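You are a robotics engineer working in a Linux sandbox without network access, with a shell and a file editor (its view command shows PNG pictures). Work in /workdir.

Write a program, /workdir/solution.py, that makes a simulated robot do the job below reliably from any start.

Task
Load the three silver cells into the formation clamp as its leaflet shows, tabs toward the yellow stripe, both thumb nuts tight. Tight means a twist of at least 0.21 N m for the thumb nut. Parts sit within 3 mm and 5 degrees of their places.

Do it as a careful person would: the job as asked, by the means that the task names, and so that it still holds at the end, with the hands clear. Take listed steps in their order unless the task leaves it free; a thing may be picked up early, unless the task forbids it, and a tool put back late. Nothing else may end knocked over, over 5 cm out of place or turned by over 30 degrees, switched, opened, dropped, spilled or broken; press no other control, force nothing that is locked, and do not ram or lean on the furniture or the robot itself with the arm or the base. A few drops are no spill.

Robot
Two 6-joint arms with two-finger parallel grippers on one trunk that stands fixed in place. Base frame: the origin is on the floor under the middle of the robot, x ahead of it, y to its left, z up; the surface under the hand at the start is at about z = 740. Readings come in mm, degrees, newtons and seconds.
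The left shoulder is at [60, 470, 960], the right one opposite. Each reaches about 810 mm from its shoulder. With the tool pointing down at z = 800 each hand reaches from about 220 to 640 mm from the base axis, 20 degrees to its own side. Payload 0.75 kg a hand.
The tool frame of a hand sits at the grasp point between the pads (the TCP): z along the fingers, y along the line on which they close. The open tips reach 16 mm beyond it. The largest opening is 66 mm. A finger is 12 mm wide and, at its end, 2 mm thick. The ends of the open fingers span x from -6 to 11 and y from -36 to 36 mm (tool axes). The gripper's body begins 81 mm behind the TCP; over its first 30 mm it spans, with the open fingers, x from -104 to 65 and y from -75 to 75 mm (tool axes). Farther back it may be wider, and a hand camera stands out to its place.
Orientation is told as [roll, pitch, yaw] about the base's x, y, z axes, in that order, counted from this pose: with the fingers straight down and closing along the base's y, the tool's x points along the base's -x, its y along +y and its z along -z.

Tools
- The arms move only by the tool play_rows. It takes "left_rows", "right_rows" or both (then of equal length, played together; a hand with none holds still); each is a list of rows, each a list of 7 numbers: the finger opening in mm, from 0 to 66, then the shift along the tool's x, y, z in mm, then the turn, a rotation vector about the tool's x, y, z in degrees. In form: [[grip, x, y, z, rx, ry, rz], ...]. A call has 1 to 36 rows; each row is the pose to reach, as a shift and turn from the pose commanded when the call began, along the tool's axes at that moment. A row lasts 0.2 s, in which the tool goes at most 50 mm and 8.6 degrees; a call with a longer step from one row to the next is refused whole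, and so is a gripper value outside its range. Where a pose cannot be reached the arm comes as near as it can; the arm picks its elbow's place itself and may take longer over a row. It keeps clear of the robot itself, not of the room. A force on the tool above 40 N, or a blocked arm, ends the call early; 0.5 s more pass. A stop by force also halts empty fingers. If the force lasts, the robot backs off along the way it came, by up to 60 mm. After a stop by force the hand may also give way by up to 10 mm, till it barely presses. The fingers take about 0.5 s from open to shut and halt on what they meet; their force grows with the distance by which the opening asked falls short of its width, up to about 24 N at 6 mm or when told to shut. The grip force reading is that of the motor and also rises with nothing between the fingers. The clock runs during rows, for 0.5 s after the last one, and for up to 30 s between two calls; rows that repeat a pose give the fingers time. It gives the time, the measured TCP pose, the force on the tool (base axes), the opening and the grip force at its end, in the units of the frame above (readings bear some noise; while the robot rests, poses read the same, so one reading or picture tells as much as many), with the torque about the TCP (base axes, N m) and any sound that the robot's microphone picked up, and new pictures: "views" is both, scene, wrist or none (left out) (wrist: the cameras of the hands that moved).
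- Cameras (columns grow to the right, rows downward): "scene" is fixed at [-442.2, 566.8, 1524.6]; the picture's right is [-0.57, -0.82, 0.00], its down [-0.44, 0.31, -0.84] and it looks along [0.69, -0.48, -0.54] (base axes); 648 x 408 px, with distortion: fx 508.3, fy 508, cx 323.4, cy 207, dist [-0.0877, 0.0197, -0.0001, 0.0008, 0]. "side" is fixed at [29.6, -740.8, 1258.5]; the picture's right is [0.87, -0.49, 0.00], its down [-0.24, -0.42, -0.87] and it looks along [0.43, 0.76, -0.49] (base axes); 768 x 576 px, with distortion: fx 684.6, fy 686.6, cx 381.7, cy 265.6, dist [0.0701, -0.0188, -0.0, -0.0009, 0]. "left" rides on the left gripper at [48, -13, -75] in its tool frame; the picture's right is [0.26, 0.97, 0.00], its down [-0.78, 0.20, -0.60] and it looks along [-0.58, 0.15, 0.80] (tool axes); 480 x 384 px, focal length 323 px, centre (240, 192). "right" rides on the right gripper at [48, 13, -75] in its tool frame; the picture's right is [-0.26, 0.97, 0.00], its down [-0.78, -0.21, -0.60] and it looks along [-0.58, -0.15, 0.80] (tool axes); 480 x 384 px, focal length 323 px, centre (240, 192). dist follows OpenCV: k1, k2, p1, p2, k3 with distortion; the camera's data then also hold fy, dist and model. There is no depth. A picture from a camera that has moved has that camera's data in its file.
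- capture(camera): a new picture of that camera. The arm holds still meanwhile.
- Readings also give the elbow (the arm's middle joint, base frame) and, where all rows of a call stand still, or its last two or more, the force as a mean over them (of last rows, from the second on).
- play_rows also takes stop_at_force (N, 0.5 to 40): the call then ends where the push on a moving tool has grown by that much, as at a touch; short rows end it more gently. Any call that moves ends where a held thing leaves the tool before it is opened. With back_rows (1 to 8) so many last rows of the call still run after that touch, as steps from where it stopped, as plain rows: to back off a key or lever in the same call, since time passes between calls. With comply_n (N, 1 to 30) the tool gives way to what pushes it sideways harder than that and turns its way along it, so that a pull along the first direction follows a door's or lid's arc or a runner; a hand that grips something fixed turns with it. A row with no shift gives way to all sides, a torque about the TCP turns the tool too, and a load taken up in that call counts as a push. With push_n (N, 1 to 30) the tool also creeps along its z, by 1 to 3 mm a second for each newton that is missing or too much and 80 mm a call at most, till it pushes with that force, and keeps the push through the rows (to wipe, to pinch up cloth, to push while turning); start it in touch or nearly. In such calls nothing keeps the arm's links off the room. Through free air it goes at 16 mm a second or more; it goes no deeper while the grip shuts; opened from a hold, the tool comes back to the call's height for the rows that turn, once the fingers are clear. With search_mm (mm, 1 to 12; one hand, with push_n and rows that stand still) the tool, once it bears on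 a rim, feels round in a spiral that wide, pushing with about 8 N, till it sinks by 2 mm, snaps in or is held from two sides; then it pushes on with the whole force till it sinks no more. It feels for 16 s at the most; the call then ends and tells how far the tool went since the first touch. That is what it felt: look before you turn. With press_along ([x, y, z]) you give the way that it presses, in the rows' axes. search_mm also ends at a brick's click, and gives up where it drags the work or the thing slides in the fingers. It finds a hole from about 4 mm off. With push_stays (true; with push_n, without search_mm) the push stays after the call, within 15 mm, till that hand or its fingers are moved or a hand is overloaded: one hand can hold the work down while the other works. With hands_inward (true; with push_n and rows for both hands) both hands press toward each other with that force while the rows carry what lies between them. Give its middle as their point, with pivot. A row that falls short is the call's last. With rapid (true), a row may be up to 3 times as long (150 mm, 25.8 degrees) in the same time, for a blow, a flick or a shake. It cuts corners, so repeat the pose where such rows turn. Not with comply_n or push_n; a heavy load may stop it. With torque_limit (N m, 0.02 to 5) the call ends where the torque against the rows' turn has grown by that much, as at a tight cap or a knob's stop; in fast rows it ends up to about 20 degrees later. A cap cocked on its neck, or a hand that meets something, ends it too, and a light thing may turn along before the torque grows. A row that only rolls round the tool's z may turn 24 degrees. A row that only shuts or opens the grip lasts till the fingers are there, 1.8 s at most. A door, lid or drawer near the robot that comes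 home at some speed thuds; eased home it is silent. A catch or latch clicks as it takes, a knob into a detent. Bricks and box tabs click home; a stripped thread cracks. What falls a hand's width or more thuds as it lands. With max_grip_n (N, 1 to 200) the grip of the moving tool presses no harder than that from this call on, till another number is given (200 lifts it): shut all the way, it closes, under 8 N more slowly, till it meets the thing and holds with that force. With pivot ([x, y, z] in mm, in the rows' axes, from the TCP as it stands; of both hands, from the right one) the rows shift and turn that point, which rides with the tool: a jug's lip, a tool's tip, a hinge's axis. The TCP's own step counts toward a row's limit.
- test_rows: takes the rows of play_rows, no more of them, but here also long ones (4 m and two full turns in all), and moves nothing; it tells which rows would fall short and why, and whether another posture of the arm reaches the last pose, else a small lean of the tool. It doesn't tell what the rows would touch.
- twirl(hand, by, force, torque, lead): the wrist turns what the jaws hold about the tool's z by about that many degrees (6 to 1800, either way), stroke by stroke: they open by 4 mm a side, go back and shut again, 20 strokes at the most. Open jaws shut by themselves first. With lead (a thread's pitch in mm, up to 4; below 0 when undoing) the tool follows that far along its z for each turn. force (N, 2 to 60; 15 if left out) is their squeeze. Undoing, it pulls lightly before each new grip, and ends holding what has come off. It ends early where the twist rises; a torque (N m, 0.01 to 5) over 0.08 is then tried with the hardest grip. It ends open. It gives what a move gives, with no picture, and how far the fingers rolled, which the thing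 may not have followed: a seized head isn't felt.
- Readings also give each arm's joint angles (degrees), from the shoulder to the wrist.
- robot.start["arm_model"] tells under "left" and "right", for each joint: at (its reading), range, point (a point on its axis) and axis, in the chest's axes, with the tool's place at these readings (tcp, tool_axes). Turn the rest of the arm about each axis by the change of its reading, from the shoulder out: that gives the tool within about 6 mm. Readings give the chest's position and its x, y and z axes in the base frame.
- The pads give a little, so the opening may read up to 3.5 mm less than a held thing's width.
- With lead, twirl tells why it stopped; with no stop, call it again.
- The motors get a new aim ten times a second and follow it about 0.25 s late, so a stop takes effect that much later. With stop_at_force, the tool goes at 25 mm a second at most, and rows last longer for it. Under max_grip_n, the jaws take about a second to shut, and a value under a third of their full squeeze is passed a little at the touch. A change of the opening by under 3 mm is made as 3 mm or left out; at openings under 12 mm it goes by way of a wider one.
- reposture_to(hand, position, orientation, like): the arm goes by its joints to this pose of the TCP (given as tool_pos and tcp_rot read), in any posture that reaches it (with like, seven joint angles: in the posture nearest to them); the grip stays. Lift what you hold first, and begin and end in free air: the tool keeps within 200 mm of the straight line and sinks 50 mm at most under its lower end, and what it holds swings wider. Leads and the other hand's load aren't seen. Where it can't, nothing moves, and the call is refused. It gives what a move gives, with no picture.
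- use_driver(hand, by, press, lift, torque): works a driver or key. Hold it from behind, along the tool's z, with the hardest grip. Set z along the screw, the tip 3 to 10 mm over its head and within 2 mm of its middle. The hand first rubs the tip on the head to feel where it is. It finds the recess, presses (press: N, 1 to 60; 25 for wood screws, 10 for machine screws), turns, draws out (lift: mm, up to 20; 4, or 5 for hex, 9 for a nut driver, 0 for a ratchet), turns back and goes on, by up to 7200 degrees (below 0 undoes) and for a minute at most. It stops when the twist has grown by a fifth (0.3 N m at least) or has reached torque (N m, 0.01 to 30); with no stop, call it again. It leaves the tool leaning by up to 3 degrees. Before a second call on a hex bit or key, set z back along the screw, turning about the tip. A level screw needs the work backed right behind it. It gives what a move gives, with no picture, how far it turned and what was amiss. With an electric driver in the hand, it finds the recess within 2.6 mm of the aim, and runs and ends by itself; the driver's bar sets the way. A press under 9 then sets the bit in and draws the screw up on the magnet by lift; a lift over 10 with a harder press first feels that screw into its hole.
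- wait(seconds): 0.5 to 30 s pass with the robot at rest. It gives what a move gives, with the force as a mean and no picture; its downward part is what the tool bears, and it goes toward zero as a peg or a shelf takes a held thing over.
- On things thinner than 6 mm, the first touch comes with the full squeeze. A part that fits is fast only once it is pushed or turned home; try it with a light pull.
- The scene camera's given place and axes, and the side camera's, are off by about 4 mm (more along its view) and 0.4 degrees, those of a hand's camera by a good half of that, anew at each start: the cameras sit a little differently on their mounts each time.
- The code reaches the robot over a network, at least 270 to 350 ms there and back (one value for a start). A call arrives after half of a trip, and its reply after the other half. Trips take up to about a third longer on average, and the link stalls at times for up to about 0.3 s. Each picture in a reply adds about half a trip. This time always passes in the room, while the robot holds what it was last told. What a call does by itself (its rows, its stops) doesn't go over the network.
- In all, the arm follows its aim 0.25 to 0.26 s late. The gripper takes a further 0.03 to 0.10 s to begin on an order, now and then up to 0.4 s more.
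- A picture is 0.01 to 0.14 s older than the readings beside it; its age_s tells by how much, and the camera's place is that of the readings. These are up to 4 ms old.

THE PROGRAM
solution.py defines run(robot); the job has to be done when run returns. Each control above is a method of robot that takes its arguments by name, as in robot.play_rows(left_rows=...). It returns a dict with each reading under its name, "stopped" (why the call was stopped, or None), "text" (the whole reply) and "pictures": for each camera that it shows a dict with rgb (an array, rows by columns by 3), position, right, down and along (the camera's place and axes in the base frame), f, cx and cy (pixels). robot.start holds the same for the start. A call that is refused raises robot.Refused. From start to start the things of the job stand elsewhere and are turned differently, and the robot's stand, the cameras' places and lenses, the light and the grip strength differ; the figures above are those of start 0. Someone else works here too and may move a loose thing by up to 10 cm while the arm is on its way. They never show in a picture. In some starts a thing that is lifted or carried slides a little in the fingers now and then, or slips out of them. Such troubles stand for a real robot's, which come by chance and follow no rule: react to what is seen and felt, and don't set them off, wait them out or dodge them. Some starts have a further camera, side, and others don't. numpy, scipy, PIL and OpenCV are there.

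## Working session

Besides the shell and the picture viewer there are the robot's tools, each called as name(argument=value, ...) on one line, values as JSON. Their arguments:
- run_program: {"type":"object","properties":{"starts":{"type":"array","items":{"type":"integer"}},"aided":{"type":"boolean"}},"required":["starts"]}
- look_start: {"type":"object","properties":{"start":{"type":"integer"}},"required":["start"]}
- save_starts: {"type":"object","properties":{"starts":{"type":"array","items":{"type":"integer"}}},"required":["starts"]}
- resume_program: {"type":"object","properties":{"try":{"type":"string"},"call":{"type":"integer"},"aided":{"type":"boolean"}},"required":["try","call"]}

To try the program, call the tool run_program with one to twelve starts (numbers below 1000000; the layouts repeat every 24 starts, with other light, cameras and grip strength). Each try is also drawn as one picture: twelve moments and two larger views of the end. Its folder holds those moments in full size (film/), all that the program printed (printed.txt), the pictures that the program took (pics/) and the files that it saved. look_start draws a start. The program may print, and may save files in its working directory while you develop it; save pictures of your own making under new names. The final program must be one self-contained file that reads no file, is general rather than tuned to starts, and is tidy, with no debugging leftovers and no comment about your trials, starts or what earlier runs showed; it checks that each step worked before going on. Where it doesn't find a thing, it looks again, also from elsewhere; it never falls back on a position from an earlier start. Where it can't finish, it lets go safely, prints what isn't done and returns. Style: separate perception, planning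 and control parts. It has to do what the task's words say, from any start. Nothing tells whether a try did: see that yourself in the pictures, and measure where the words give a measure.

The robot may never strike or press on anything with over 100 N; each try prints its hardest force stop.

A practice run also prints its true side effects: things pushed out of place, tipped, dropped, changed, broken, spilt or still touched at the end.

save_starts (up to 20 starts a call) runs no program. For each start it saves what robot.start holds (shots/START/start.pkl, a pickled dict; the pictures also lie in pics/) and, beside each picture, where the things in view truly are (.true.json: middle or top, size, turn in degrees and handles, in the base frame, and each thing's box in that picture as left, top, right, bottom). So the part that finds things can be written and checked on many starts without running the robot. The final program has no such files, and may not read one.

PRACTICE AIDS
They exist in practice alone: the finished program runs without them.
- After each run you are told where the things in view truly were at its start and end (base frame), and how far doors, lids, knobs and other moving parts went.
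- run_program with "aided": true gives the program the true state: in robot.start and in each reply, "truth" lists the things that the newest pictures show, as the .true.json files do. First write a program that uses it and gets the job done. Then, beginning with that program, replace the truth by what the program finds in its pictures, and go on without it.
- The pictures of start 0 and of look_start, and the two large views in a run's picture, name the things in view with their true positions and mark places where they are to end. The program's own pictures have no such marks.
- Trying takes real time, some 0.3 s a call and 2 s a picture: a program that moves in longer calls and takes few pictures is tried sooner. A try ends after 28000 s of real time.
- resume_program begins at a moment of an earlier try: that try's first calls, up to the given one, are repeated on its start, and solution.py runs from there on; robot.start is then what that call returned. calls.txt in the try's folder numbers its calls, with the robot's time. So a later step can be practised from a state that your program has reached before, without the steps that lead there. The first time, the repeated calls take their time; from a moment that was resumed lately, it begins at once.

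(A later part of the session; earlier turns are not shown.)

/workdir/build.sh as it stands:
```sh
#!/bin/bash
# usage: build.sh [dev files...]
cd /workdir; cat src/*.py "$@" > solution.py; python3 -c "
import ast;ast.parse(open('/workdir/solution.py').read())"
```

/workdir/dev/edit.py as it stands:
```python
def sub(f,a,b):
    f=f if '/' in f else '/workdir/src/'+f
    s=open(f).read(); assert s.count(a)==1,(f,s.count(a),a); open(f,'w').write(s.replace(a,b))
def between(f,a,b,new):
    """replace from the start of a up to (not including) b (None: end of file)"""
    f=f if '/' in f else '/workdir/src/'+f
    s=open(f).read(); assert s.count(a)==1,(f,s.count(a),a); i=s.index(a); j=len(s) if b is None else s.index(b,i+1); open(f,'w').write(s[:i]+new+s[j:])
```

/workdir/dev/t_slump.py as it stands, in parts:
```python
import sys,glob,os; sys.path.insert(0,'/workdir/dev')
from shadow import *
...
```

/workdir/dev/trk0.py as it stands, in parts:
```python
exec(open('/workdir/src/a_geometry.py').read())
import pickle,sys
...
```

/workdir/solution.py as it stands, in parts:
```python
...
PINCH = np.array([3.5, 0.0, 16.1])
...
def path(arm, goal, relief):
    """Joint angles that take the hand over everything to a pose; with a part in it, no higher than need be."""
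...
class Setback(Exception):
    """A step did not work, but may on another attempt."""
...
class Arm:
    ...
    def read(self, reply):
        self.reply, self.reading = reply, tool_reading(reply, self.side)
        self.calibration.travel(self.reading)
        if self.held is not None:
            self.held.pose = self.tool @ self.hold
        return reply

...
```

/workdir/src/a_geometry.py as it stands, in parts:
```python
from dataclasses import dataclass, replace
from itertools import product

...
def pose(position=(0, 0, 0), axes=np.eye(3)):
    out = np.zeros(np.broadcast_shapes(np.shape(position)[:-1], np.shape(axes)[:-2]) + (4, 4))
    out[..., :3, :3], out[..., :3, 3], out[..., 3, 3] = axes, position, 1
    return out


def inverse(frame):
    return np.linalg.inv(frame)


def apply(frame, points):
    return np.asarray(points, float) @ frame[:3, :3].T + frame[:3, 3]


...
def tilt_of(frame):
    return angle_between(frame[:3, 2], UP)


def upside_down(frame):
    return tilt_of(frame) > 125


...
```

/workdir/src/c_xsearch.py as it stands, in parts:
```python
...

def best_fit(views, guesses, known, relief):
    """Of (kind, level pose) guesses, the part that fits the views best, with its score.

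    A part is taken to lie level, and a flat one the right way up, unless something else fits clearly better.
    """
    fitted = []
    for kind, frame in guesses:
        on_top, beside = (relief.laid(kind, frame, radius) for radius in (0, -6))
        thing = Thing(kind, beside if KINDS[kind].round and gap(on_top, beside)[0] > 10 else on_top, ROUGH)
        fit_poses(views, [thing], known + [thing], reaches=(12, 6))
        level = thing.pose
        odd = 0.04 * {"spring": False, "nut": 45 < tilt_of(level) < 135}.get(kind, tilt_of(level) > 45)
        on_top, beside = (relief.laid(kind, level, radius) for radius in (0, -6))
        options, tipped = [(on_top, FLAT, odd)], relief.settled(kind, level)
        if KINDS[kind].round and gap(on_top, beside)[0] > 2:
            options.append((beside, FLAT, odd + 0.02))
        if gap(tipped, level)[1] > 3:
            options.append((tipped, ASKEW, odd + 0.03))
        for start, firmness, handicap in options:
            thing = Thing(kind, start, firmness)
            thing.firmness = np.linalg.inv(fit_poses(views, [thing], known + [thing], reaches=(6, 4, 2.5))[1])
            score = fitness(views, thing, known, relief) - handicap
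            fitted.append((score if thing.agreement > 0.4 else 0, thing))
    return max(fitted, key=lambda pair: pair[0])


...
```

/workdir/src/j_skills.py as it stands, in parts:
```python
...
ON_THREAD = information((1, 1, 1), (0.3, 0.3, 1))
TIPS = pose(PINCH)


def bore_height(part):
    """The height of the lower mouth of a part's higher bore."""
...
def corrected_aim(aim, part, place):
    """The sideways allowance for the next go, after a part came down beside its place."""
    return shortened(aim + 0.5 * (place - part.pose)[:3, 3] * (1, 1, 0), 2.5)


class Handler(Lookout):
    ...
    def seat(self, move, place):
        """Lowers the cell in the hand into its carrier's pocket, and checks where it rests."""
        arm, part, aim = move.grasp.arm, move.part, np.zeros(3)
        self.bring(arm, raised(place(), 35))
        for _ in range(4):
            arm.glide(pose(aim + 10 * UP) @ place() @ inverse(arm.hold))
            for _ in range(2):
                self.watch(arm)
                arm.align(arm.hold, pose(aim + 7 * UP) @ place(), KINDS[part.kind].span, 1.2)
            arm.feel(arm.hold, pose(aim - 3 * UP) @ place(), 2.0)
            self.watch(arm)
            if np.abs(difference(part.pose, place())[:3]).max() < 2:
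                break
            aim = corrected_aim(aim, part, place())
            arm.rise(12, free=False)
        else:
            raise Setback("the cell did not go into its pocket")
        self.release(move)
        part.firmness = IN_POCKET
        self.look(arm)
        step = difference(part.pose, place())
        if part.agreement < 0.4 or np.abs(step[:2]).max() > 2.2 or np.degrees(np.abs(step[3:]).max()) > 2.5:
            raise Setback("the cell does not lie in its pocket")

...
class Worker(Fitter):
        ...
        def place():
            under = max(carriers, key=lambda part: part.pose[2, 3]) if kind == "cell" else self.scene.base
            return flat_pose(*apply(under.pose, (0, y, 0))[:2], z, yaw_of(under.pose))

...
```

```bash
cd /workdir; cat src/c_vision.py src/d_calibration.py
```

```text
# ======================================================================
# Perception: pictures, edges and pose fits
# ======================================================================

EDGE_TRUST = {None: 0.5, "steel": 0.5}
MODEL_ERROR = 0.3


def ramp(values, zero, one):
    return np.clip((values - zero) / (one - zero), 0, 1)


def widened(mask, radius):
    disc = cv2.getStructuringElement(cv2.MORPH_ELLIPSE, (2 * radius + 1,) * 2)
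    return cv2.dilate(mask.astype(np.uint8), disc) > 0


def sample(image, places):
    places = places.astype(np.float32)
    return cv2.remap(image.astype(np.float32, copy=False), places[..., 0], places[..., 1],
                     cv2.INTER_LINEAR, borderMode=cv2.BORDER_REPLICATE)


class View:
    """One picture of a hand camera, with its colours told relative to the kit board's."""

    def __init__(self, picture, camera, board_colour, covered):
        self.rgb = picture["rgb"].astype(np.float32)
        self.focal = picture["f"]
        self.centre = np.array([picture["cx"], picture["cy"]]) - 0.5
        self.camera, self.covered = camera, covered
        logs = np.log(cv2.GaussianBlur(self.rgb, (0, 0), 0.7) + 6) - np.log(board_colour + 6)
        self.red, self.blue = logs[..., 0] - logs[..., 1], logs[..., 2] - logs[..., 1]
        self.light = logs.max(2)
        self.paints = {}

    def paint(self, name):
        """For each pixel, how well it agrees with a paint: 0 or less for no, 1 or more for yes."""
        if name not in self.paints:
            self.paints[name] = self.match_paint(name).astype(np.float32)
        return self.paints[name]

    def match_paint(self, name):
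        red, blue, light = self.red, self.blue, self.light
        lit = ramp(light, -2.0, -1.5)
        if name == "orange":
            return ramp(red, 0.08, 0.36) * ramp(blue + 1.6 * red, -0.25, 0.0)
        if name == "blue":
            return ramp(blue - red, 0.85, 1.15) * lit
        if name == "yellow":
            return ramp(blue, -0.15, -0.6) * ramp(blue + 1.6 * red, 0.0, -0.25)
        if name == "stripe":
            return ramp(blue, -0.08, -0.33) * ramp(blue + 1.6 * red, 0.05, -0.15)
        if name == "black":
            return np.clip(0.3 - light, 0, 2.5) / 0.9 * ramp(np.hypot(red, blue), 0.5, 0.3) - 0.7
        warmth = cv2.GaussianBlur(red - blue, (0, 0), 0.8)
        if name == "steel":
            return np.clip(0.05 - warmth, 0, 0.2) / 0.09 * ramp(warmth, -0.45, -0.3) * lit - 0.85
        return ramp(warmth, -0.55, -0.15) * ramp(warmth, 0.5, 0.25) * lit

    def project(self, points):
        local = apply(inverse(self.camera), points)
        return local[..., :2] / np.maximum(local[..., 2:], 1.0) * self.focal + self.centre

    def rays(self, pixels):
        slopes = (pixels - self.centre) / self.focal
        return np.concatenate([slopes, np.ones_like(slopes[..., :1])], -1) @ self.camera[:3, :3].T

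    def on_plane(self, pixels, height):
        rays, eye = self.rays(pixels), self.camera[:3, 3]
        return eye + rays * (height - eye[2]) / np.minimum(rays[..., 2:], -0.05)

    def shows(self, pixels, border=3):
        """Which pixels lie in the picture and clear of the fingers."""
        size = np.array(self.covered.shape[::-1])
        index = np.clip(np.round(pixels), 0, size - 1).astype(int)
        inside = ((pixels >= border) & (pixels <= size - 1 - border)).all(-1)
        return inside & ~self.covered[index[..., 1], index[..., 0]]

    def silhouette(self, things, above=-np.inf, paint=None):
        """The pixels that the things take up, the kit board aside.

        What stays under a height is left out, unless it could pass for something of a paint.
        """
        solids = [(apply(thing.pose, solid.rings), solid.paint or thing.solids[0].paint)
                  for thing in things for solid in thing.solids if solid is not BOARD]
        mask = np.zeros(self.covered.shape, np.uint8)
        for rings, colour in sorted(solids, key=lambda solid: round(solid[0][..., 2].max())):
            counts = rings[..., 2].max() > above or colour == paint or (colour, paint) == ("stripe", "yellow")
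            low, high = np.clip(16 * self.project(rings), -1e5, 1e5).astype(np.int32)
            sides = np.stack([low, high, np.roll(high, 1, 0), np.roll(low, 1, 0)], 1)
            for polygon in [low, high, *sides]:
                cv2.fillPoly(mask, [polygon], int(counts), shift=4)
        return mask > 0


def hidden(points, eye, things, owner=None):
    """Which points the things hide from the eye; the owner is the thing they lie on."""
    out = np.zeros(len(points), bool)
    for thing in things:
        into = inverse(thing.pose)
        local, local_eye = apply(into, points), apply(into, eye)
        for solid in thing.solids:
            out |= solid.hides(local_eye, local, -0.7 if thing is owner else 0.7)
    return out


def edge_offsets(view, pixels, normals, paint, reach):
    """Where, along each normal, the paint ends (px); NaN where it doesn't within reach."""
    steps = np.arange(-reach - 4, reach + 4.1, 0.5)
    across = np.c_[-normals[:, 1], normals[:, 0]]
    lines = pixels[:, None] + steps[:, None] * normals[:, None]
    strips = [lines + side * across[:, None] for side in (-1, 0, 1)]
    colours = np.mean([sample(view.rgb, strip) for strip in strips], 0)
    change = np.zeros(lines.shape[:2])
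    change[:, 1:-1] = np.linalg.norm(colours[:, 2:] - colours[:, :-2], axis=2)
    if paint:
        match = np.mean([sample(view.paint(paint), strip) for strip in strips], 0)
        total = np.cumsum(match, 1)
        drop = (total[:, 7:-9] - total[:, 2:-14] - total[:, 13:-3] + total[:, 8:-8]) / 5
    else:
        drop = change[:, 8:-8] / 30
    clear = view.shows(lines, 0)
    clear = clear[:, 8:-8] & clear[:, 3:-13] & clear[:, 13:-3]
    merit = np.minimum(drop, 1) * clear * np.exp(-0.5 * (steps[8:-8] / reach) ** 2)
    best, rows = merit.argmax(1), np.arange(len(pixels))
    found = (drop[rows, best] > 0.35) & clear[rows, best]
    near = np.arange(-3, 4)
    window = change[rows[:, None], best[:, None] + 8 + near]
    peak = best + 8 + near[(window * np.exp(-0.5 * (near / 3.0) ** 2)).argmax(1)]
    around = change[rows[:, None], peak[:, None] + np.arange(-2, 3)]
    weights = np.maximum(around - 0.5 * around.max(1, keepdims=True), 1e-6)
    offsets = steps[peak] + 0.5 * (weights @ np.arange(-2, 3)) / weights.sum(1)
    return np.where(found, offsets, np.nan)


def match_edges(view, thing, scenery, reach):
    """The thing's visible edge points, their normals in the picture and where each was found."""
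    eye, rows = view.camera[:3, 3], []
    own_eye = apply(inverse(thing.pose), eye)
    by_face = thing.kind == "nut" and reach <= 5 and abs(unit(own_eye)[2]) > 0.35
    for solid in (NUT_TOP if own_eye[2] > 0 else NUT_UNDERSIDE) if by_face else thing.solids:
        if solid.edges == "none":
            continue
        local, tangents, outward = solid.visible_edges(own_eye)
        points = apply(thing.pose, local)
        pixels = view.project(points)
        keep = view.shows(pixels) & (apply(inverse(view.camera), points)[:, 2] > 20)
        if keep.any():
            keep[keep] = ~hidden(points[keep], eye, scenery, thing)
        alike = [other for other in scenery if other is not thing and other.solids[0].paint == solid.paint]
        if keep.any() and solid.paint in ("orange", "yellow"):
            keep[keep] = ~hidden(eye + 4 * (points[keep] - eye), eye, alike)
        if not keep.any():
            continue
        local, pixels = local[keep], pixels[keep]
        heading = view.project(apply(thing.pose, local + tangents[keep])) - pixels
        normals = unit(np.c_[heading[:, 1], -heading[:, 0]])
        away = view.project(apply(thing.pose, local + outward[keep])) - pixels
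        normals *= np.sign((normals * away).sum(1))[:, None]
        offsets = edge_offsets(view, pixels, normals, solid.paint, reach)
        weight = np.clip(np.linalg.norm(heading, axis=1), 0.2, 1.0) * EDGE_TRUST.get(solid.paint, 1)
        targets = (normals * pixels).sum(1) + offsets
        thing.expected += len(local)
        rows.append(np.c_[local, normals, targets, weight][np.isfinite(offsets)])
    return np.vstack(rows) if rows else np.zeros((0, 7))


def edge_equations(view, thing, matches):
    """Misfits in px, and their slopes against a nudge of the thing and of the camera."""
    points, normals = apply(thing.pose, matches[:, :3]), matches[:, 3:5]
    local = apply(inverse(view.camera), points)
    slopes = local[:, :2] / local[:, 2:]
    misfit = (normals * (slopes * view.focal + view.centre)).sum(1) - matches[:, 5]
    pull = np.c_[normals, -(normals * slopes).sum(1)] * view.focal / local[:, 2:]
    pull = pull @ view.camera[:3, :3].T
    by_thing = np.c_[pull, np.cross(points - thing.pose[:3, 3], pull)]
    by_camera = -np.c_[pull, np.cross(points - view.camera[:3, 3], pull)]
    return misfit, by_thing, by_camera


def fit_poses(views, things, scenery, camera_firmness=None, reaches=(8, 4, 2.5)):
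    """Moves the things, as far as their firmness allows, onto the edges in the views.

    With a camera_firmness, the camera of the only view moves too. Returns the covariance of
    the camera's pose followed by those of the things.
    """
    def frames():
        return [views[0].camera] + [thing.pose for thing in things]

    priors = frames()
    firmness = [camera_firmness] + [thing.firmness for thing in things]
    for reach in reaches:
        for thing in things:
            thing.expected = 0
        matches = [(view, n, match_edges(view, thing, scenery, reach))
                   for view in views for n, thing in enumerate(things, 1)]
        for tolerance in (reach, 0.6 * reach, 0.4 * reach):
            normal, gradient = np.zeros((6 * len(priors),) * 2), np.zeros(6 * len(priors))
            for n, (frame, firm) in enumerate(zip(frames(), firmness)):
                block = slice(6 * n, 6 * n + 6)
                normal[block, block] = information(1e-4, 1e-4) if firm is None else firm
                gradient[block] = normal[block, block] @ difference(frame, priors[n])
            for thing in things:
                thing.matched = 0
            for view, n, match in matches:
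                misfit, by_thing, by_camera = edge_equations(view, things[n - 1], match)
                blur = np.hypot(1, MODEL_ERROR * np.linalg.norm(by_thing[:, :3], axis=1))
                weight = match[:, 6] / (blur * (1 + (misfit / (tolerance * blur)) ** 2)) ** 2
                slopes, index = np.c_[by_camera, by_thing], np.r_[0:6, 6 * n:6 * n + 6]
                normal[np.ix_(index, index)] += slopes.T @ (slopes * weight[:, None])
                gradient[index] += slopes.T @ (misfit * weight)
                things[n - 1].matched += int((np.abs(misfit) < 1.25 * blur).sum())
            step = -np.linalg.solve(normal, gradient).reshape(-1, 6)
            if camera_firmness is not None:
                views[0].camera = nudged(views[0].camera, step[0])
            for thing, move in zip(things, step[1:]):
                if thing.firmness is not None:
                    thing.pose = nudged(thing.pose, move)
    covariance = np.linalg.inv(normal)
    return [covariance[n:n + 6, n:n + 6] for n in range(0, len(normal), 6)]


def fit_part(view, part, scenery, reaches):
    """Fits one part; a bar also from guesses along its length, till one of its ends is found."""
    start = part.pose
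    for shift in (0, -7, 7, -14, 14, -21, 21) if part.kind == "bar" else ():
        trial = Thing("bar", start @ pose(shift * Y_AXIS), part.firmness)
        others = [trial if thing is part else thing for thing in scenery]
        fit_poses([view], [trial], others, reaches=reaches)
        at_end = np.abs(match_edges(view, trial, others, 2.5)[:, 1]) > BAR_REACH - 0.1
        if at_end.sum() > 5:
            part.pose = start @ pose(shift * Y_AXIS)
            break
    fit_poses([view], [part], scenery, reaches=reaches)


def board_colour(picture):
    """The kit board's colour in a picture that shows much of it."""
    rgb = cv2.blur(picture["rgb"], (5, 5)).reshape(-1, 3).astype(float)
    logs = np.log(rgb + 6)
    tint = np.c_[logs[:, 0] - logs[:, 1], logs[:, 2] - logs[:, 1]]
    chosen = (np.abs(tint - (0.05, -0.1)).max(1) < 0.2) & (rgb[:, 1] > 70)
    for radius in (0.08, 0.05, 0.03, 0.03):
        if not chosen.any():
            return None
        middle = np.median(tint[chosen], 0)
        chosen = (np.linalg.norm(tint - middle, axis=1) < radius) & (rgb[:, 1] > 70)
    return np.median(rgb[chosen], 0) if chosen.mean() > 0.02 else None


def finger_cover(picture, mount, opening, margin=4):
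    """The pixels that the fingers take up."""
    cover = np.zeros(picture["rgb"].shape[:2], np.uint8)
    for side in (-1, 1):
        local = apply(inverse(mount), finger_corners(opening, side)[1:])
        pixels = local[..., :2] / np.maximum(local[..., 2:], 2) * picture["f"]
        pixels += (picture["cx"], picture["cy"])
        for pair in zip(pixels, pixels[1:]):
            cv2.fillConvexPoly(cover, cv2.convexHull(np.vstack(pair).astype(np.int32)), 1)
    return widened(cover, margin)


def mount_from_fingers(shots, mount, colour):
    """The camera's place on the hand, from the fingers' outlines in (picture, opening) pairs."""
    views = [View(picture, mount, colour, np.zeros(picture["rgb"].shape[:2], bool))
             for picture, _ in shots]
    shift = np.zeros(3)
    for reach in (20, 14, 8, 4, 2.5):
        slopes, misfits = [], []
        for view, (_, opening), side in ((v, s, side) for v, s in zip(views, shots) for side in (-1, 1)):
            view.camera = pose(shift) @ mount
            inside = view.project(np.array([0, side * (opening / 2 + 4), -5]))
            for start, end in (FINGER_EDGES + (0, opening / 2, 0)) * (1, side, 1):
                points = start + np.linspace(0.12, 0.88, 14)[:, None] * (end - start)
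                pixels = view.project(points)
                normal = unit((pixels[-1] - pixels[0])[::-1] * (1, -1))
                normals = np.tile(normal * np.sign(normal @ (pixels[0] - inside)), (14, 1))
                offsets = edge_offsets(view, pixels, normals, "black", reach)
                rows = np.c_[points, normals, (normals * pixels).sum(1) + offsets]
                misfit, _, by_camera = edge_equations(view, Thing("", np.eye(4)),
                                                      rows[np.isfinite(offsets)])
                slopes.append(by_camera[:, :3])
                misfits.append(misfit)
        slopes, misfits, step = np.vstack(slopes), np.hstack(misfits), np.zeros(3)
        for tolerance in (reach, 0.5 * reach, 0.3 * reach):
            weighted = slopes.T / (1 + ((misfits + slopes @ step) / tolerance) ** 2) ** 2
            step = -np.linalg.solve(weighted @ slopes + np.eye(3), weighted @ misfits + shift)
        shift += step
    return pose(shift) @ mount


# ======================================================================
# Perception: where a hand truly is
# ======================================================================


def tool_reading(reply, side):
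    spin = Rotation.from_euler("xyz", reply[side + "_tcp_rot"], degrees=True).as_matrix()
    return pose(reply[side + "_tool_pos"], spin @ FINGERS_DOWN)


def camera_reading(picture):
    axes = np.array([picture["right"], picture["down"], picture["along"]], float).T
    return pose(picture["position"], orthonormal(axes))


class Calibration:
    """Kalman filter that takes an arm's readings to the tool's true pose in the kit's frame.

    The state holds six joint offsets, then nudges of the arm's stand, of the hand on the
    wrist, and a remainder that fades as the hand travels.
    """
    REMAINDER = np.r_[[0.6] * 3, np.radians([0.12] * 3)]
    FADING_LENGTH = 120.0

    def __init__(self, kinematics, mount):
        self.kinematics, self.mount = kinematics, mount
        self.restart(np.eye(4))

    def restart(self, stand):
        """Begins anew from a rough pose of the robot's base in the kit's frame."""
        self.stand, self.state, self.last = stand, np.zeros(24), None
        self.covariance = np.diag(np.r_[
            np.radians([0.7, 0.7, 0.9, 2.5, 2, 3]), [35, 35, 7], np.radians([0.7, 0.7, 4]),
            [1] * 3, np.radians([0.7] * 3), self.REMAINDER] ** 2)

    def travel(self, reading):
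        """Lets the remainder fade over the way since the last reading."""
        if self.last is not None:
            shift, degrees = gap(reading, self.last)
            keep = np.r_[np.ones(18), np.full(6, np.exp(-(shift + 2 * degrees) / self.FADING_LENGTH))]
            self.state *= keep
            self.covariance *= np.outer(keep, keep)
            self.covariance[18:, 18:] += np.diag((1 - keep[18:] ** 2) * self.REMAINDER ** 2)
        self.last = reading

    def base(self, state=None):
        """The robot's base, as this arm has it, in the kit's frame."""
        shoulder = self.kinematics.shoulder
        nudge = (self.state if state is None else state)[6:12]
        return self.stand @ nudged(pose(shoulder), nudge) @ pose(-shoulder)

    def true_tool(self, reading, state=None):
        offsets, _, hand, remainder = (self.state if state is None else state).reshape(4, 6)
        arm = self.kinematics
        joints = arm.joints(reading)
        tool = arm.tool(joints + np.degrees(offsets)) @ inverse(arm.tool(joints)) @ reading
        return nudged(self.base(state) @ tool @ nudged(np.eye(4), hand), remainder)

    def joints_for(self, tools):
        """The joint readings at which the tool is truly at those poses."""
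        offsets, _, hand, _ = self.state.reshape(4, 6)
        bare = inverse(self.base()) @ tools @ inverse(nudged(np.eye(4), hand))
        return self.kinematics.joints(bare) - np.degrees(offsets)

    def predict_camera(self, reading):
        """The camera's pose, that pose's covariance, and its slopes against the state."""
        camera = self.true_tool(reading) @ self.mount
        slopes = np.array([difference(self.true_tool(reading, self.state + step) @ self.mount, camera)
                           for step in 1e-5 * np.eye(24)]).T / 1e-5
        spread = slopes @ self.covariance @ slopes.T + np.linalg.inv(information(0.2, 0.04))
        return camera, spread, slopes

    def correct(self, prediction, camera, covariance):
        """Takes in the camera pose that a picture gave when fitted from that prediction."""
        expected, spread, slopes = prediction
        gain = self.covariance @ slopes.T @ np.linalg.inv(spread)
        self.state += gain @ difference(camera, expected)
        self.covariance -= gain @ (spread - covariance) @ gain.T
        self.covariance = (self.covariance + self.covariance.T) / 2
```

```bash
cd /workdir; cat src/g_planner.py
```

```text
# ======================================================================
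# Planning: paths and viewpoints
# ======================================================================

LEAST_SLACK = 7.0
LEAST_ROOM = (8, 2.5, 8, 8, 8, 12)
STEEPEST_LEAN = 68.0
STROKE_LEAN = 28
CARRYING_HEIGHT = 35.0
# The robot keeps its hands out of the space behind this x and below this z of its own frame.
TRUNK_CORNER = (190.0, 842.0)


def trunk_heights(arm):
    """The space that the robot keeps for itself, as heights over the work area."""
    cells = apply(inverse(arm.calibration.base()), Relief.grid(0))
    return np.where(cells[..., 0] < TRUNK_CORNER[0], TRUNK_CORNER[1] - cells[..., 2], TABLE_LEVEL)


def hand_skin(opening):
    """Points on the hand, in tool axes."""
    out = [BODY_SKIN]
    for side in (-1, 1):
        corners = finger_corners(opening, side)
        for upper, lower in zip(corners, corners[1:]):
            for share in np.linspace(0, 1, 1 + int((lower[0, 2] - upper[0, 2]) / 5), endpoint=False):
                ring = (lower + share * (upper - lower))[[0, 1, 3, 2]]
                out += [ring, (ring + np.roll(ring, 1, 0)) / 2]
    return np.vstack(out)


BODY_SKIN = surface_points([Prism(rectangle(x0, x1, y0, y1), z0, z1)
                            for (x0, y0, z0), (x1, y1, z1) in HAND_BOXES], 11.0)


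def ground_gap(tool, opening):
    """How far the lowest finger tip is above the kit board or the table."""
    corners = apply(tool, np.vstack([finger_corners(opening, side)[-1] for side in (-1, 1)]))
    return (corners[:, 2] - np.where(BOARD.depth_at(corners) > 0, 0, TABLE_LEVEL)).min()


def hand_pose(position, yaw, lean=0.0):
    """The tool pointing down, its camera on the -x side at yaw 0, leaning about its closing axis."""
    return pose(position, turn(UP, yaw) @ turn(Y_AXIS, lean) @ FINGERS_DOWN)


def lean_of(tools):
    return np.degrees(np.arccos(np.clip(-tools[..., 2, 2], -1, 1)))


def within_reach(arm, tool):
    """The pose, drawn toward the arm's shoulder as far as it must be."""
    toward = unit((apply(arm.calibration.base(), arm.kinematics.shoulder) - tool[:3, 3]) * (1, 1, 0))
    choices = pose(np.arange(0, 400, 2)[:, None] * toward) @ tool
    return choices[np.argmax(arm.kinematics.slack(arm.calibration.joints_for(choices)) > LEAST_SLACK - 2)]


def sweep(arm, start, goal):
    """Poses from one to another: the wrist goes straight, and the hand turns the way its joints allow."""
    spin = Rotation.from_matrix(goal[:3, :3] @ start[:3, :3].T).as_quat()
    yaw = (np.degrees(2 * np.arctan2(spin[2], spin[3])) + 180) % 360 - 180
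    tilt = rotation_vector(turn(UP, -yaw) @ goal[:3, :3] @ start[:3, :3].T)
    shares = np.linspace(0, 1, 25)
    wrists = np.linspace(arm.kinematics.wrist(start), arm.kinematics.wrist(goal), len(shares))
    ways = []
    for way in (yaw, yaw - np.copysign(360, yaw)):
        axes = turn(UP, way * shares) @ rotation(tilt * shares[:, None]) @ start[:3, :3]
        ways.append(pose(wrists + arm.kinematics.hand_length * axes[:, :, 2], axes))
    return min(ways, key=lambda way: np.sum(np.diff(arm.calibration.joints_for(way), axis=0) ** 2))


def path(arm, goal, relief):
    """Joint angles that take the hand over everything to a pose; with a part in it, no higher than need be."""
    start, skin = arm.tool, hand_skin(arm.grip if arm.held is None else arm.opening)
    if arm.held is not None:
        skin = np.vstack([skin, apply(arm.hold, SKINS[arm.held.kind][::5])])
    across = sweep(arm, start, goal)
    points = np.array([apply(tool, skin) for tool in across])
    needed = across[:, 2, 3] + (relief.under(points, 14) + 16 - points[..., 2]).max(1)
    if arm.held is None:
        across[:, 2, 3] = np.maximum(across[:, 2, 3], needed.max())
    else:
        needed = np.maximum(needed, across[:, 2, 3] + CARRYING_HEIGHT - points[..., 2].min(1))
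        needed[[0, -1]] = np.maximum(needed, across[:, 2, 3])[[0, -1]]
        marks = np.r_[0, np.cumsum(np.linalg.norm(np.diff(points[..., :2], axis=0), axis=2).max(1))]
        across[:, 2, 3] = (needed - np.maximum(np.abs(marks - marks[:, None]) - 12, 0)).max(1)
    tools = [*np.linspace(start, across[0], 6)[1:], *across[1:-1], *np.linspace(across[-1], goal, 6)]
    joints = arm.calibration.joints_for(np.array([within_reach(arm, tool) for tool in tools]))
    return np.clip(joints, *(arm.kinematics.limits + (1, -1)).T)


def strain(arm, tools, rise, care=1.0):
    """How awkward poses are for an arm that also has to rise from them; infinite where it can't."""
    cost, (low, high) = 0, arm.kinematics.limits.T
    for height in (0, rise):
        joints = arm.calibration.joints_for(raised(tools, height))
        slack, room = arm.kinematics.slack(joints), np.minimum(joints - low, high - joints)
        possible = (slack > LEAST_SLACK) & (room > LEAST_ROOM).all(-1)
        cost = np.maximum(cost, np.where(possible, (np.maximum(40 - slack, 0) / 16) ** 2, np.inf))
    lean = lean_of(tools)
    gaze = np.degrees(np.arccos(np.clip(-tools[..., 2, :3] @ arm.calibration.mount[:3, 2], -1, 1)))
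    cost = cost + (lean / 22) ** 2 + np.maximum(lean - 54, 0) / 2 + (np.maximum(gaze - 38, 0) / 14) ** 2
    return np.where(lean < STEEPEST_LEAN, care * cost, np.inf)


def crowding(tools, opening, relief):
    """How close the hand comes to things in each of some poses; infinite where it meets one."""
    skin, costs = hand_skin(opening), [np.zeros(0)]
    margin = np.clip(0.2 * (PINCH[2] - skin[:, 2]) - 4, -4, 5)
    for first in range(0, len(tools), 500):
        some = tools[first:first + 500]
        points = skin @ some[:, :3, :3].transpose(0, 2, 1) + some[:, None, :3, 3]
        meets, grazes, nears = ((points[..., 2] - margin < relief.under(points, radius)) for radius in (2, 6, 12))
        cost = grazes.any(1) + 6.0 * grazes[:, margin > 4].any(1) + 1.5 * nears[:, margin > 4].any(1)
        costs.append(np.where(meets.any(1), np.inf, cost))
    return np.concatenate(costs)


def possible(arm, tool, opening, relief):
    """Whether the arm can take the hand to a pose, clear of everything."""
    return (strain(arm, tool[None], 0) + crowding(tool[None], opening, relief))[0] < np.inf


def viewpoints(arms, point, relief, distance=170):
    """(arm, pose) pairs that show a point, the easiest first and each from another side."""
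    found = []
    for arm in arms:
        for yaw in range(0, 360, 45):
            tools = np.array([hand_pose(point, yaw, lean) for lean in range(-10, 41, 10)])
            tools = tools @ pose(-apply(arm.calibration.mount, (0, -0.15 * distance, distance)))
            costs = strain(arm, tools, 30) + crowding(raised(tools, -20), FULL_OPENING, relief)
            found.append((costs.min(), arm, tools[costs.argmin()]))
    return [(arm, tool) for cost, arm, tool in sorted(found, key=lambda row: row[0]) if cost < np.inf]


def flips(arm, tools):
    """Which poses, in a ring of them along the first index, a joint would have to jump to from the one before."""
    joints = arm.calibration.joints_for(tools)
    return np.abs(joints - np.roll(joints, 1, 0)).max(-1) > 45


def way_out(tool, slanted):
    """The line, per mm of height, on which a hand comes to a part and leaves it: flat under an overhang."""
    if slanted:
        return UP - 1.3 * unit(tool[..., :3, 2] * (1, 1, 0))
    return unit(UP - tool[..., :3, 1] * tool[..., 2:3, 1])


def stroke_for(arms, point):
    """The arm, its first pose and the arc for the easiest clockwise strokes about a point."""
    options = []
    for arm, lean in product(arms, range(-STROKE_LEAN, STROKE_LEAN + 1, 2)):
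        tools = np.array([hand_pose(point, yaw, lean) @ pose(-PINCH) for yaw in range(0, -360, -15)])
        costs = strain(arm, tools, 20)
        costs[flips(arm, tools) & np.roll(costs < np.inf, 1)] = np.inf
        for arc in range(45, 241, 15):
            worst = np.max([np.roll(costs, -n) for n in range(arc // 15 + 1)], 0)
            options.append((worst.min() + 200 / arc + abs(lean) * arc / 900, arm, tools[worst.argmin()], arc))
    cost, *stroke = min(options, key=lambda option: option[0])
    return stroke if cost < np.inf else None


# ======================================================================
# Planning: grasps, and relays where one grasp won't do
# ======================================================================

FINGER_GAP = 7.0
RELAY_COST = 5.0
FAILURE_COST = 3.0
BLINDNESS_COST = 4.0
DROOP_COST = 20.0
FIRST_STROKE = 60
LIFT = 28.0
# A part that lies upside down is stood on its edge, at this tilt, and left to tip onto its foot.
TOPPLING_TILT = {"carrier": 74, "plate": 74, "cell": 74, "nut": 96}


@dataclass(frozen=True, eq=False)
class Grasp:
    """An arm with a grip, and the tool's pose in the part's frame."""
    arm: object
    grip: Grip
    tool: np.ndarray

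    def resembles(self, other):
        return self.arm is other.arm and self.grip == other.grip and gap(self.tool, other.tool)[1] < 7

    def shows_an_end(self):
        """Whether the hand's camera sees an end of a bar that is held so."""
        ends = apply(inverse(self.tool @ self.arm.calibration.mount), [(0, -BAR_REACH, 8), (0, BAR_REACH, 8)])
        return (np.abs(ends[:, :2]) < (0.7, 0.55) * ends[:, 2:]).all(1).any()


@dataclass
class Move:
    """One hand takes a part to its place, to a relay, or onto its edge to turn it over.

    The hand comes down in the pose approach, in the frame that the part has as source;
    it comes slanted where something overhangs the part. A part that slides is hardly lifted.
    """
    cost: float
    part: Thing
    grasp: Grasp
    source: np.ndarray
    approach: np.ndarray
    opening: float
    destination: np.ndarray
    final: bool
    slanted: bool
    slides: bool

    @property
    def topples(self):
        return 60 < tilt_of(self.destination) < 120


def grasps(arms, kind, inverted):
    """The grasps of a part from above, or from below if it lies upside down."""
    spec, out = KINDS[kind], []
    leans = range(-104, 105, 8) if kind == "spring" else range(-48, 49, 4) if inverted else range(-44, 45, 4)
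    for arm, grip, side, lean in product(arms, spec.grips, (0,) if spec.round else (0, 180), leans):
        tool = hand_pose(grip.point, grip.yaw + side, lean + 180 * inverted) @ pose(spec.depth * UP - PINCH)
        lift = 0 if spec.round else 3 * abs(np.sin(np.radians(lean)))
        out.append(Grasp(arm, grip, raised(tool, -lift - 1.5 if inverted else lift)))
    return out


def skews(kind):
    """(yaw, roll, pitch) by which the hand may be off a grasp, since the part gives way.

    Closing the fingers undoes yaw and roll; a round part undoes pitch when it is set down.
    """
    if KINDS[kind].round:
        return [(yaw, 0, pitch) for yaw in (0, -15, 15, -30, 30) for pitch in (0, -12, 12, -24, 24)
                if kind == "spring" and abs(pitch) < 20 or kind == "nut" and not yaw]
    return [(yaw, roll, 0) for yaw in (0, -8, 8, -16, 16, -24, 24) for roll in (0, -4, 4)]


def skewing(tools, yaw, roll, pitch):
    """The motions that turn hands about their finger tips by a skew."""
    closing, tips = tools[:, :3, 1], tools[:, :3, :3] @ PINCH + tools[:, :3, 3]
    axes = turn(UP, yaw) @ turn(np.cross(UP, closing), roll) @ turn(closing, pitch)
    return pose(tips, axes) @ pose(-tips)


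def symmetries(kind):
    """The turns that leave a part looking the same."""
    yaws = np.arange(0, 360, 15 if KINDS[kind].round else 180 if kind == "bar" else 360)
    return pose(axes=turn(UP, yaws))


def pinched(hold, grasp):
    """A part's pose in the tool's frame once the pads have centred it and squared it up."""
    across, point = grasp.tool[:3, 1], apply(hold, grasp.grip.point)
    axes = swing(hold[:3, :3] @ across, Y_AXIS) @ hold[:3, :3]
    return pose(point * (1, 0, 1) - axes @ grasp.grip.point, axes)


def footprint(kind):
    outline = SHAPES[kind][0].outline
    return np.vstack([np.insert(along_outline(outline * size, 8)[0], 2, 0, 1) for size in (1, 0.5)])


def free_spots(kind, relief, attitude):
    """Flat poses over which a part in an attitude can lie on the kit board, clear of everything else."""
    spacing, yaws = (35, [0]) if KINDS[kind].round else (14, range(0, 360, 15))
    places = np.mgrid[-165:140:spacing, -295:301:spacing, 0:1].reshape(3, -1).T
    spots = []
    for yaw in yaws:
        points = places[:, None] + apply(attitude, footprint(kind)) @ turn(UP, yaw).T
        free = (relief.under(points, 10).max(1) < 0.5) & (relief.under(points, 30).max(1) < 60)
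        borne = (BOARD.depth_at(points) > 3).mean(1) > (0.99 if KINDS[kind].round else 0.8)
        spots.append(pose(places[free & borne], turn(UP, yaw)))
    spots = np.concatenate(spots)
    return spots[np.random.default_rng(0).permutation(len(spots))[:900]]


def slides(part, relief):
    """Poses to which a part that lies flat on the kit board can slide in one steady motion."""
    steps = np.linspace(0.2, 1, 9)[:, None, None] * np.mgrid[-70:71:14, -70:71:14, 0:1, -48:49:12].reshape(4, -1).T
    ways = pose(part.pose[:3, 3] * (1, 1, 0) + steps[..., :3], turn(UP, yaw_of(part.pose) + steps[..., 3]))
    points = footprint(part.kind) @ ways[..., :3, :3].swapaxes(-1, -2) + ways[..., None, :3, 3]
    free = (relief.under(points, 6).max((0, 2)) < 0.5) & ((BOARD.depth_at(points[-1]) > 3).mean(1) > 0.8)
    return ways[-1, free & (tilt_of(part.pose) < 3) & (abs(part.pose[2, 3]) < 2)]


def standing(kind, attitude):
    """A part's pose in an attitude, with its lowest point at height zero."""
    return raised(attitude, -apply(attitude, SKINS[kind])[:, 2].min())


def on_edge(kind):
    """The pose, over its flat one, from which a part tips onto its foot."""
    edge = np.array([SHAPES[kind][0].outline[:, 0].max(), 0, 0])
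    return standing(kind, pose(edge, turn(Y_AXIS, TOPPLING_TILT[kind])) @ pose(-edge))


class Router:
    """Finds the cheapest series of grasps that takes a part to its place, or that turns it over.

    Costs are tabled by station and by grasp, each for the best of the part's symmetries.
    """

    def __init__(self, arms, scene, part, goal, failed=(), slanted=False):
        self.part, self.kind, self.goal, self.slanted = part, part.kind, goal, slanted
        self.here, self.elsewhere = scene.relief(undercut=slanted), scene.relief(part)
        self.inverted = part.kind in TOPPLING_TILT and upside_down(part.pose)
        self.arms, self.grasps = arms, grasps(arms, part.kind, self.inverted)
        self.tools = np.array([grasp.tool for grasp in self.grasps])
        self.sides = np.array([arms.index(grasp.arm) for grasp in self.grasps])
        self.grip_costs = np.array([grasp.grip.cost + FAILURE_COST * sum(map(grasp.resembles, failed))
                                    + BLINDNESS_COST * (part.kind == "bar" and not grasp.shows_an_end())
                                    for grasp in self.grasps])
        self.openings = np.array([grasp.grip.width + 2 * FINGER_GAP for grasp in self.grasps])
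        self.turns = symmetries(part.kind)

    def rate(self, tools, relief=None, rise=45, care=1.0, wider=0.0):
        """Costs of hand poses, whose last index is the grasp's; with a relief, of crowding too."""
        costs = np.full(tools.shape[:-2], np.inf)
        for side, arm in enumerate(self.arms):
            chosen = (self.sides == side) & (lean_of(tools) < STEEPEST_LEAN)
            costs[chosen] = strain(arm, tools[chosen], rise, care)
        for opening in set(self.openings) if relief else ():
            chosen = (self.openings == opening) & (costs < 40)
            costs[chosen] += crowding(tools[chosen], min(opening + wider, FULL_OPENING), relief)
        return np.where(costs < 40, costs, np.inf)

    def hands(self, frame):
        return (frame @ self.turns)[:, None] @ self.tools

    def picks(self, skew):
        """For each grasp with a skew: its cost, the part's pose as taken, the hand's, its opening."""
        yaw, roll, pitch = skew
        sources = self.part.pose @ self.turns
        if self.kind == "spring":
            sources = np.concatenate([sources, sources @ pose(KINDS["spring"].height * UP, turn(X_AXIS, 180))])
        tools, wider = sources[:, None] @ self.tools, 0.3 * abs(yaw)
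        motions = skewing(tools.reshape(-1, 4, 4), *skew).reshape(tools.shape)
        hands = motions @ tools
        costs = self.rate(hands, self.here, wider=wider)
        if self.slanted:
            costs += self.rate(pose(LIFT * way_out(hands, True)) @ hands, self.elsewhere, care=0.1, wider=wider)
        best, each = costs.argmin(0), np.arange(len(self.grasps))
        costs, motions = costs[best, each], motions[best, each]
        if yaw:
            swung = np.array([apply(motion @ self.part.pose, thinned(SKINS[self.kind], 300)) for motion in motions])
            costs[(self.elsewhere.under(swung, 2) > swung[..., 2] + 5).any(1)] = np.inf
        costs += self.grip_costs + (abs(yaw) / 4 + abs(roll) + abs(pitch) / 8)
        return costs, sources[best], motions @ tools[best, each], self.openings + wider

    def onward(self, spots, finish):
        """For each grasp, the cost of going on by way of relays, and the spots on that way."""
        cost, ways = np.full(len(finish), np.inf), [[]] * len(finish)
        for _ in range(3):
            leaving = spots + np.minimum(finish, cost) + self.grip_costs
            via = spots + leaving.min(1, keepdims=True) + RELAY_COST
            ways = [[spot] + ([] if finish[grasp] <= cost[grasp] else ways[grasp])
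                    for spot, grasp in ((spot, leaving[spot].argmin()) for spot in via.argmin(0))]
            cost = via.min(0)
        return cost, ways

    def move(self, cost, pick, index, destination, final, sliding=False):
        _, sources, tools, openings = pick
        return Move(cost, self.part, self.grasps[index], sources[index], inverse(sources[index]) @ tools[index],
                    min(openings[index], FULL_OPENING), destination, final, self.slanted, sliding)

    def stations(self):
        """The poses in which the part, the way up that it is, can be set aside."""
        attitude = standing(self.kind, TURNED_OVER) if self.inverted else np.eye(4)
        return free_spots(self.kind, self.elsewhere, attitude) @ attitude

    def spot_for(self, grasp):
        """The free spot at which a grasp can best set the part down, or None."""
        index = np.flatnonzero((self.sides == self.arms.index(grasp.arm))
                               & (self.tools == grasp.tool).all((1, 2)))
        places = self.stations()[:300 * len(index)]
        costs = np.array([self.rate(self.hands(place))[:, index].min() for place in places])
        for spot in costs.argsort()[:20]:
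            costs = self.rate(self.hands(places[spot]), self.elsewhere)[:, index]
            if costs.min() < np.inf:
                return places[spot] @ self.turns[costs.argmin()]
        return None

    def endings(self):
        """The poses in which a way may end, and the cost of each grasp in each of them."""
        if self.inverted:
            spots = free_spots(self.kind, self.elsewhere, np.eye(4))[:900 // len(self.turns)]
            poses = (spots[:, None] @ self.turns @ on_edge(self.kind)).reshape(-1, 4, 4)
            if self.kind == "nut":
                poses = np.concatenate([poses @ flat_pose(0, 0, 0, yaw) for yaw in (90, 270)])
            tools = poses[:, None] @ self.tools
            return poses, np.where(np.abs(tools[..., 2, 1]) < 0.1, self.rate(tools, self.elsewhere), np.inf)
        poses = self.goal @ self.turns
        tools = poses[:, None] @ self.tools
        costs = self.rate(tools, self.elsewhere, POST_TOP + 15 - self.goal[2, 3], care=2)
        if self.kind == "nut":
            costs += np.maximum(lean_of(tools) - STROKE_LEAN, 0) / 2
            for side, arm in enumerate(self.arms):
                costs[flips(arm, tools) & np.roll(costs < np.inf, 1, 0) & (self.sides == side)] = np.inf
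            costs = np.max([np.roll(costs, n, 0) for n in range(FIRST_STROKE // 15 + 1)], 0)
        return poses, np.where([grasp.grip.final for grasp in self.grasps], costs, np.inf)

    def first_move(self):
        """The first move of the best way, or None where there is no way."""
        poses, ends = self.endings()
        finish, options, best = ends.min(0, initial=np.inf), [], None
        for skew in skews(self.kind):
            options.append(self.picks(skew))
            totals = options[-1][0] + finish
            if not skew[2] and totals.min() < (best.cost if best else np.inf):
                index = totals.argmin()
                best = self.move(totals[index], options[-1], index, poses[ends[:, index].argmin()], not self.inverted)
            if best and best.cost < RELAY_COST + 1:
                return best
        weak = np.array([grasp.grip.weak for grasp in self.grasps])
        near = slides(self.part, self.elsewhere) if weak.any() else np.zeros((0, 4, 4))
        places = np.concatenate([near, self.stations()])
        droop = DROOP_COST * np.outer(np.arange(len(places)) >= len(near), weak)
        spots = np.array([self.rate(self.hands(place)).min(0) for place in places]).reshape(droop.shape)
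        starts, checked = np.array([option[0] for option in options]), {}
        while len(places):
            cost, ways = self.onward(spots + droop, finish)
            option, index = np.unravel_index((starts + cost).argmin(), starts.shape)
            total = starts[option, index] + cost[index]
            if total >= (best.cost if best else np.inf):
                break
            if all(spot in checked for spot in ways[index]):
                spot = ways[index][0]
                return self.move(total, options[option], index, places[spot] @ self.turns[checked[spot][index]],
                                 False, weak[index] and spot < len(near))
            for spot in ways[index]:
                costs = self.rate(self.hands(places[spot]), self.elsewhere)
                spots[spot], checked[spot] = costs.min(0), costs.argmin(0)
        return best
```

```bash
cd /workdir; cat > /tmp/e2.py <<'EOF'
import sys; sys.path.insert(0,'/workdir/dev')
from edit import *
sub('j_skills.py','''                break
            aim = corrected_aim(aim, part, place())
''','''                break
            if apply(inverse(arm.hold), PINCH)[2] < -POCKET_TIPS:
                raise Setback("the cell has slid up in the fingers")
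            aim = corrected_aim(aim, part, place())
''')
sub('j_skills.py','''TIPS = pose(PINCH)
''','''TIPS = pose(PINCH)
# Finger tips that stand out farther under a cell meet the stack before the cell is in its pocket.
POCKET_TIPS = 8.0
''')
sub('c_xsearch.py','''odd = 0.04 * {"spring": False, "nut": 45 < tilt_of(level) < 135}.get(kind, tilt_of(level) > 45)''','''odd = 0.04 * oddly_laid(kind, level)''')
sub('c_xsearch.py','''def best_fit(views, guesses, known, relief):
    """Of (kind, level pose) guesses, the part that fits the views best, with its score.

    A part is taken to lie level, and a flat one the right way up, unless something else fits clearly better.
''','''def oddly_laid(kind, frame):
    """Whether a flat part is the wrong way up, or a nut on its rim."""
    return kind != "spring" and tilt_of(frame) > 45 and not (kind == "nut" and upside_down(frame))


def best_fit(views, guesses, known, relief):
    """Of (kind, level pose) guesses, the part that fits the views best, with its score.

    A part is taken to lie level and in a usual way unless something else fits clearly better.
''')
f='/workdir/src/c_vision.py'; s=open(f).read(); s=s.replace('trial','guess'); open(f,'w').write(s)
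sub('a_geometry.py','''from dataclasses import dataclass, replace
''','''"""Loads three pouch cells into the formation clamp as its leaflet shows, and tightens both thumb nuts.

Perception fits the parts' shapes to the hand cameras' pictures, and keeps each arm calibrated against the kit.
Planning chooses grasps, relays and paths. Control carries them out, and checks each step before the next.
"""

from dataclasses import dataclass, replace
''')
EOF
python3 /tmp/e2.py; ./build.sh; python3 - <<'EOF'
import ast,re,collections
s=open('/workdir/solution.py').read(); t=ast.parse(s)
names=set()
for n in ast.walk(t):
    if isinstance(n,(ast.FunctionDef,ast.ClassDef)): names.add(n.name)
    if isinstance(n,ast.Name) and isinstance(n.ctx,ast.Store): names.add(n.id)
    if isinstance(n,ast.Attribute) and isinstance(n.ctx,ast.Store): names.add(n.attr)
    if isinstance(n,ast.arg): names.add(n.arg)
loads=collections.Counter()
for n in ast.walk(t):
    if isinstance(n,ast.Name) and isinstance(n.ctx,ast.Load): loads[n.id]+=1
    if isinstance(n,ast.Attribute) and isinstance(n.ctx,ast.Load): loads[n.attr]+=1
print('never read:',[n for n in names if not loads[n]])
# unused args and locals per function
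for f in ast.walk(t):
    if isinstance(f,ast.FunctionDef):
        st={a.arg for a in f.args.args}|{n.id for n in ast.walk(f) if isinstance(n,ast.Name) and isinstance(n.ctx,ast.Store)}
        ld={n.id for n in ast.walk(f) if isinstance(n,ast.Name) and isinstance(n.ctx,ast.Load)}
        u=st-ld-{'_','self','cls'}
        if u: print(f.name,u)
print('long lines',[(i+1,len(l)) for i,l in enumerate(s.split('\n')) if len(l)>120])
EOF
grep -c "cell" /dev/null; for d in runs/03[678]_* runs/041_*; do python3 - $d <<'EOF'
import sys,re
L=open(sys.argv[1]+'/log.txt').read().split('\n'); cur=None; out=[]
for l in L:
    if 'plan ===' in l:
        if cur is not None: out.append(cur)
        cur=0 if 'plan === cell' in l and 'final True' in l else None
    elif cur is not None and '] feel' in l: cur+=1
if any(o!=1 for o in out): print(sys.argv[1],out)
EOF
done
```

```text
never read: ['__init__', 'run', '_']
carve {'free', 'looks'}
long lines []
0
runs/036_start72 [2, 1, 1]
runs/036_start75 [1, 1, 2]
runs/036_start77 [2, 1, 1]
runs/036_start78 [1, 1, 2]
runs/036_start83 [1, 2, 1]
runs/037_start64 [1, 1, 2]
runs/037_start65 [2, 1, 1, 1]
runs/037_start66 [2, 1, 1]
runs/037_start67 [1, 4, 1, 2]
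runs/038_start87 [1, 1, 0, 1]
runs/038_start88 [1, 2, 1]
runs/038_start89 [2, 2, 1]
runs/038_start91 [1, 2, 1]
runs/041_start104 [1, 1, 2]
runs/041_start105 [1, 2, 1]
runs/041_start98 [1, 1, 4, 1]
```

```bash
cd /workdir; ./build.sh dev/devlog.py; timeout 500 python3 dev/smoke.py 44 2 0.01 | tail -8; mkdir -p bak/s13; cp src/*.py bak/s13/
```

```text
something slipped out of the right hand; trying again
the cell did not go into its pocket; trying again
the cell did not go into its pocket; trying again
the right arm was stopped: force; trying again
the right arm was stopped: force; trying again
Done: the three cells are loaded and both thumb nuts are tight.
cpu 34
sim 1837 s, real 31 s
```

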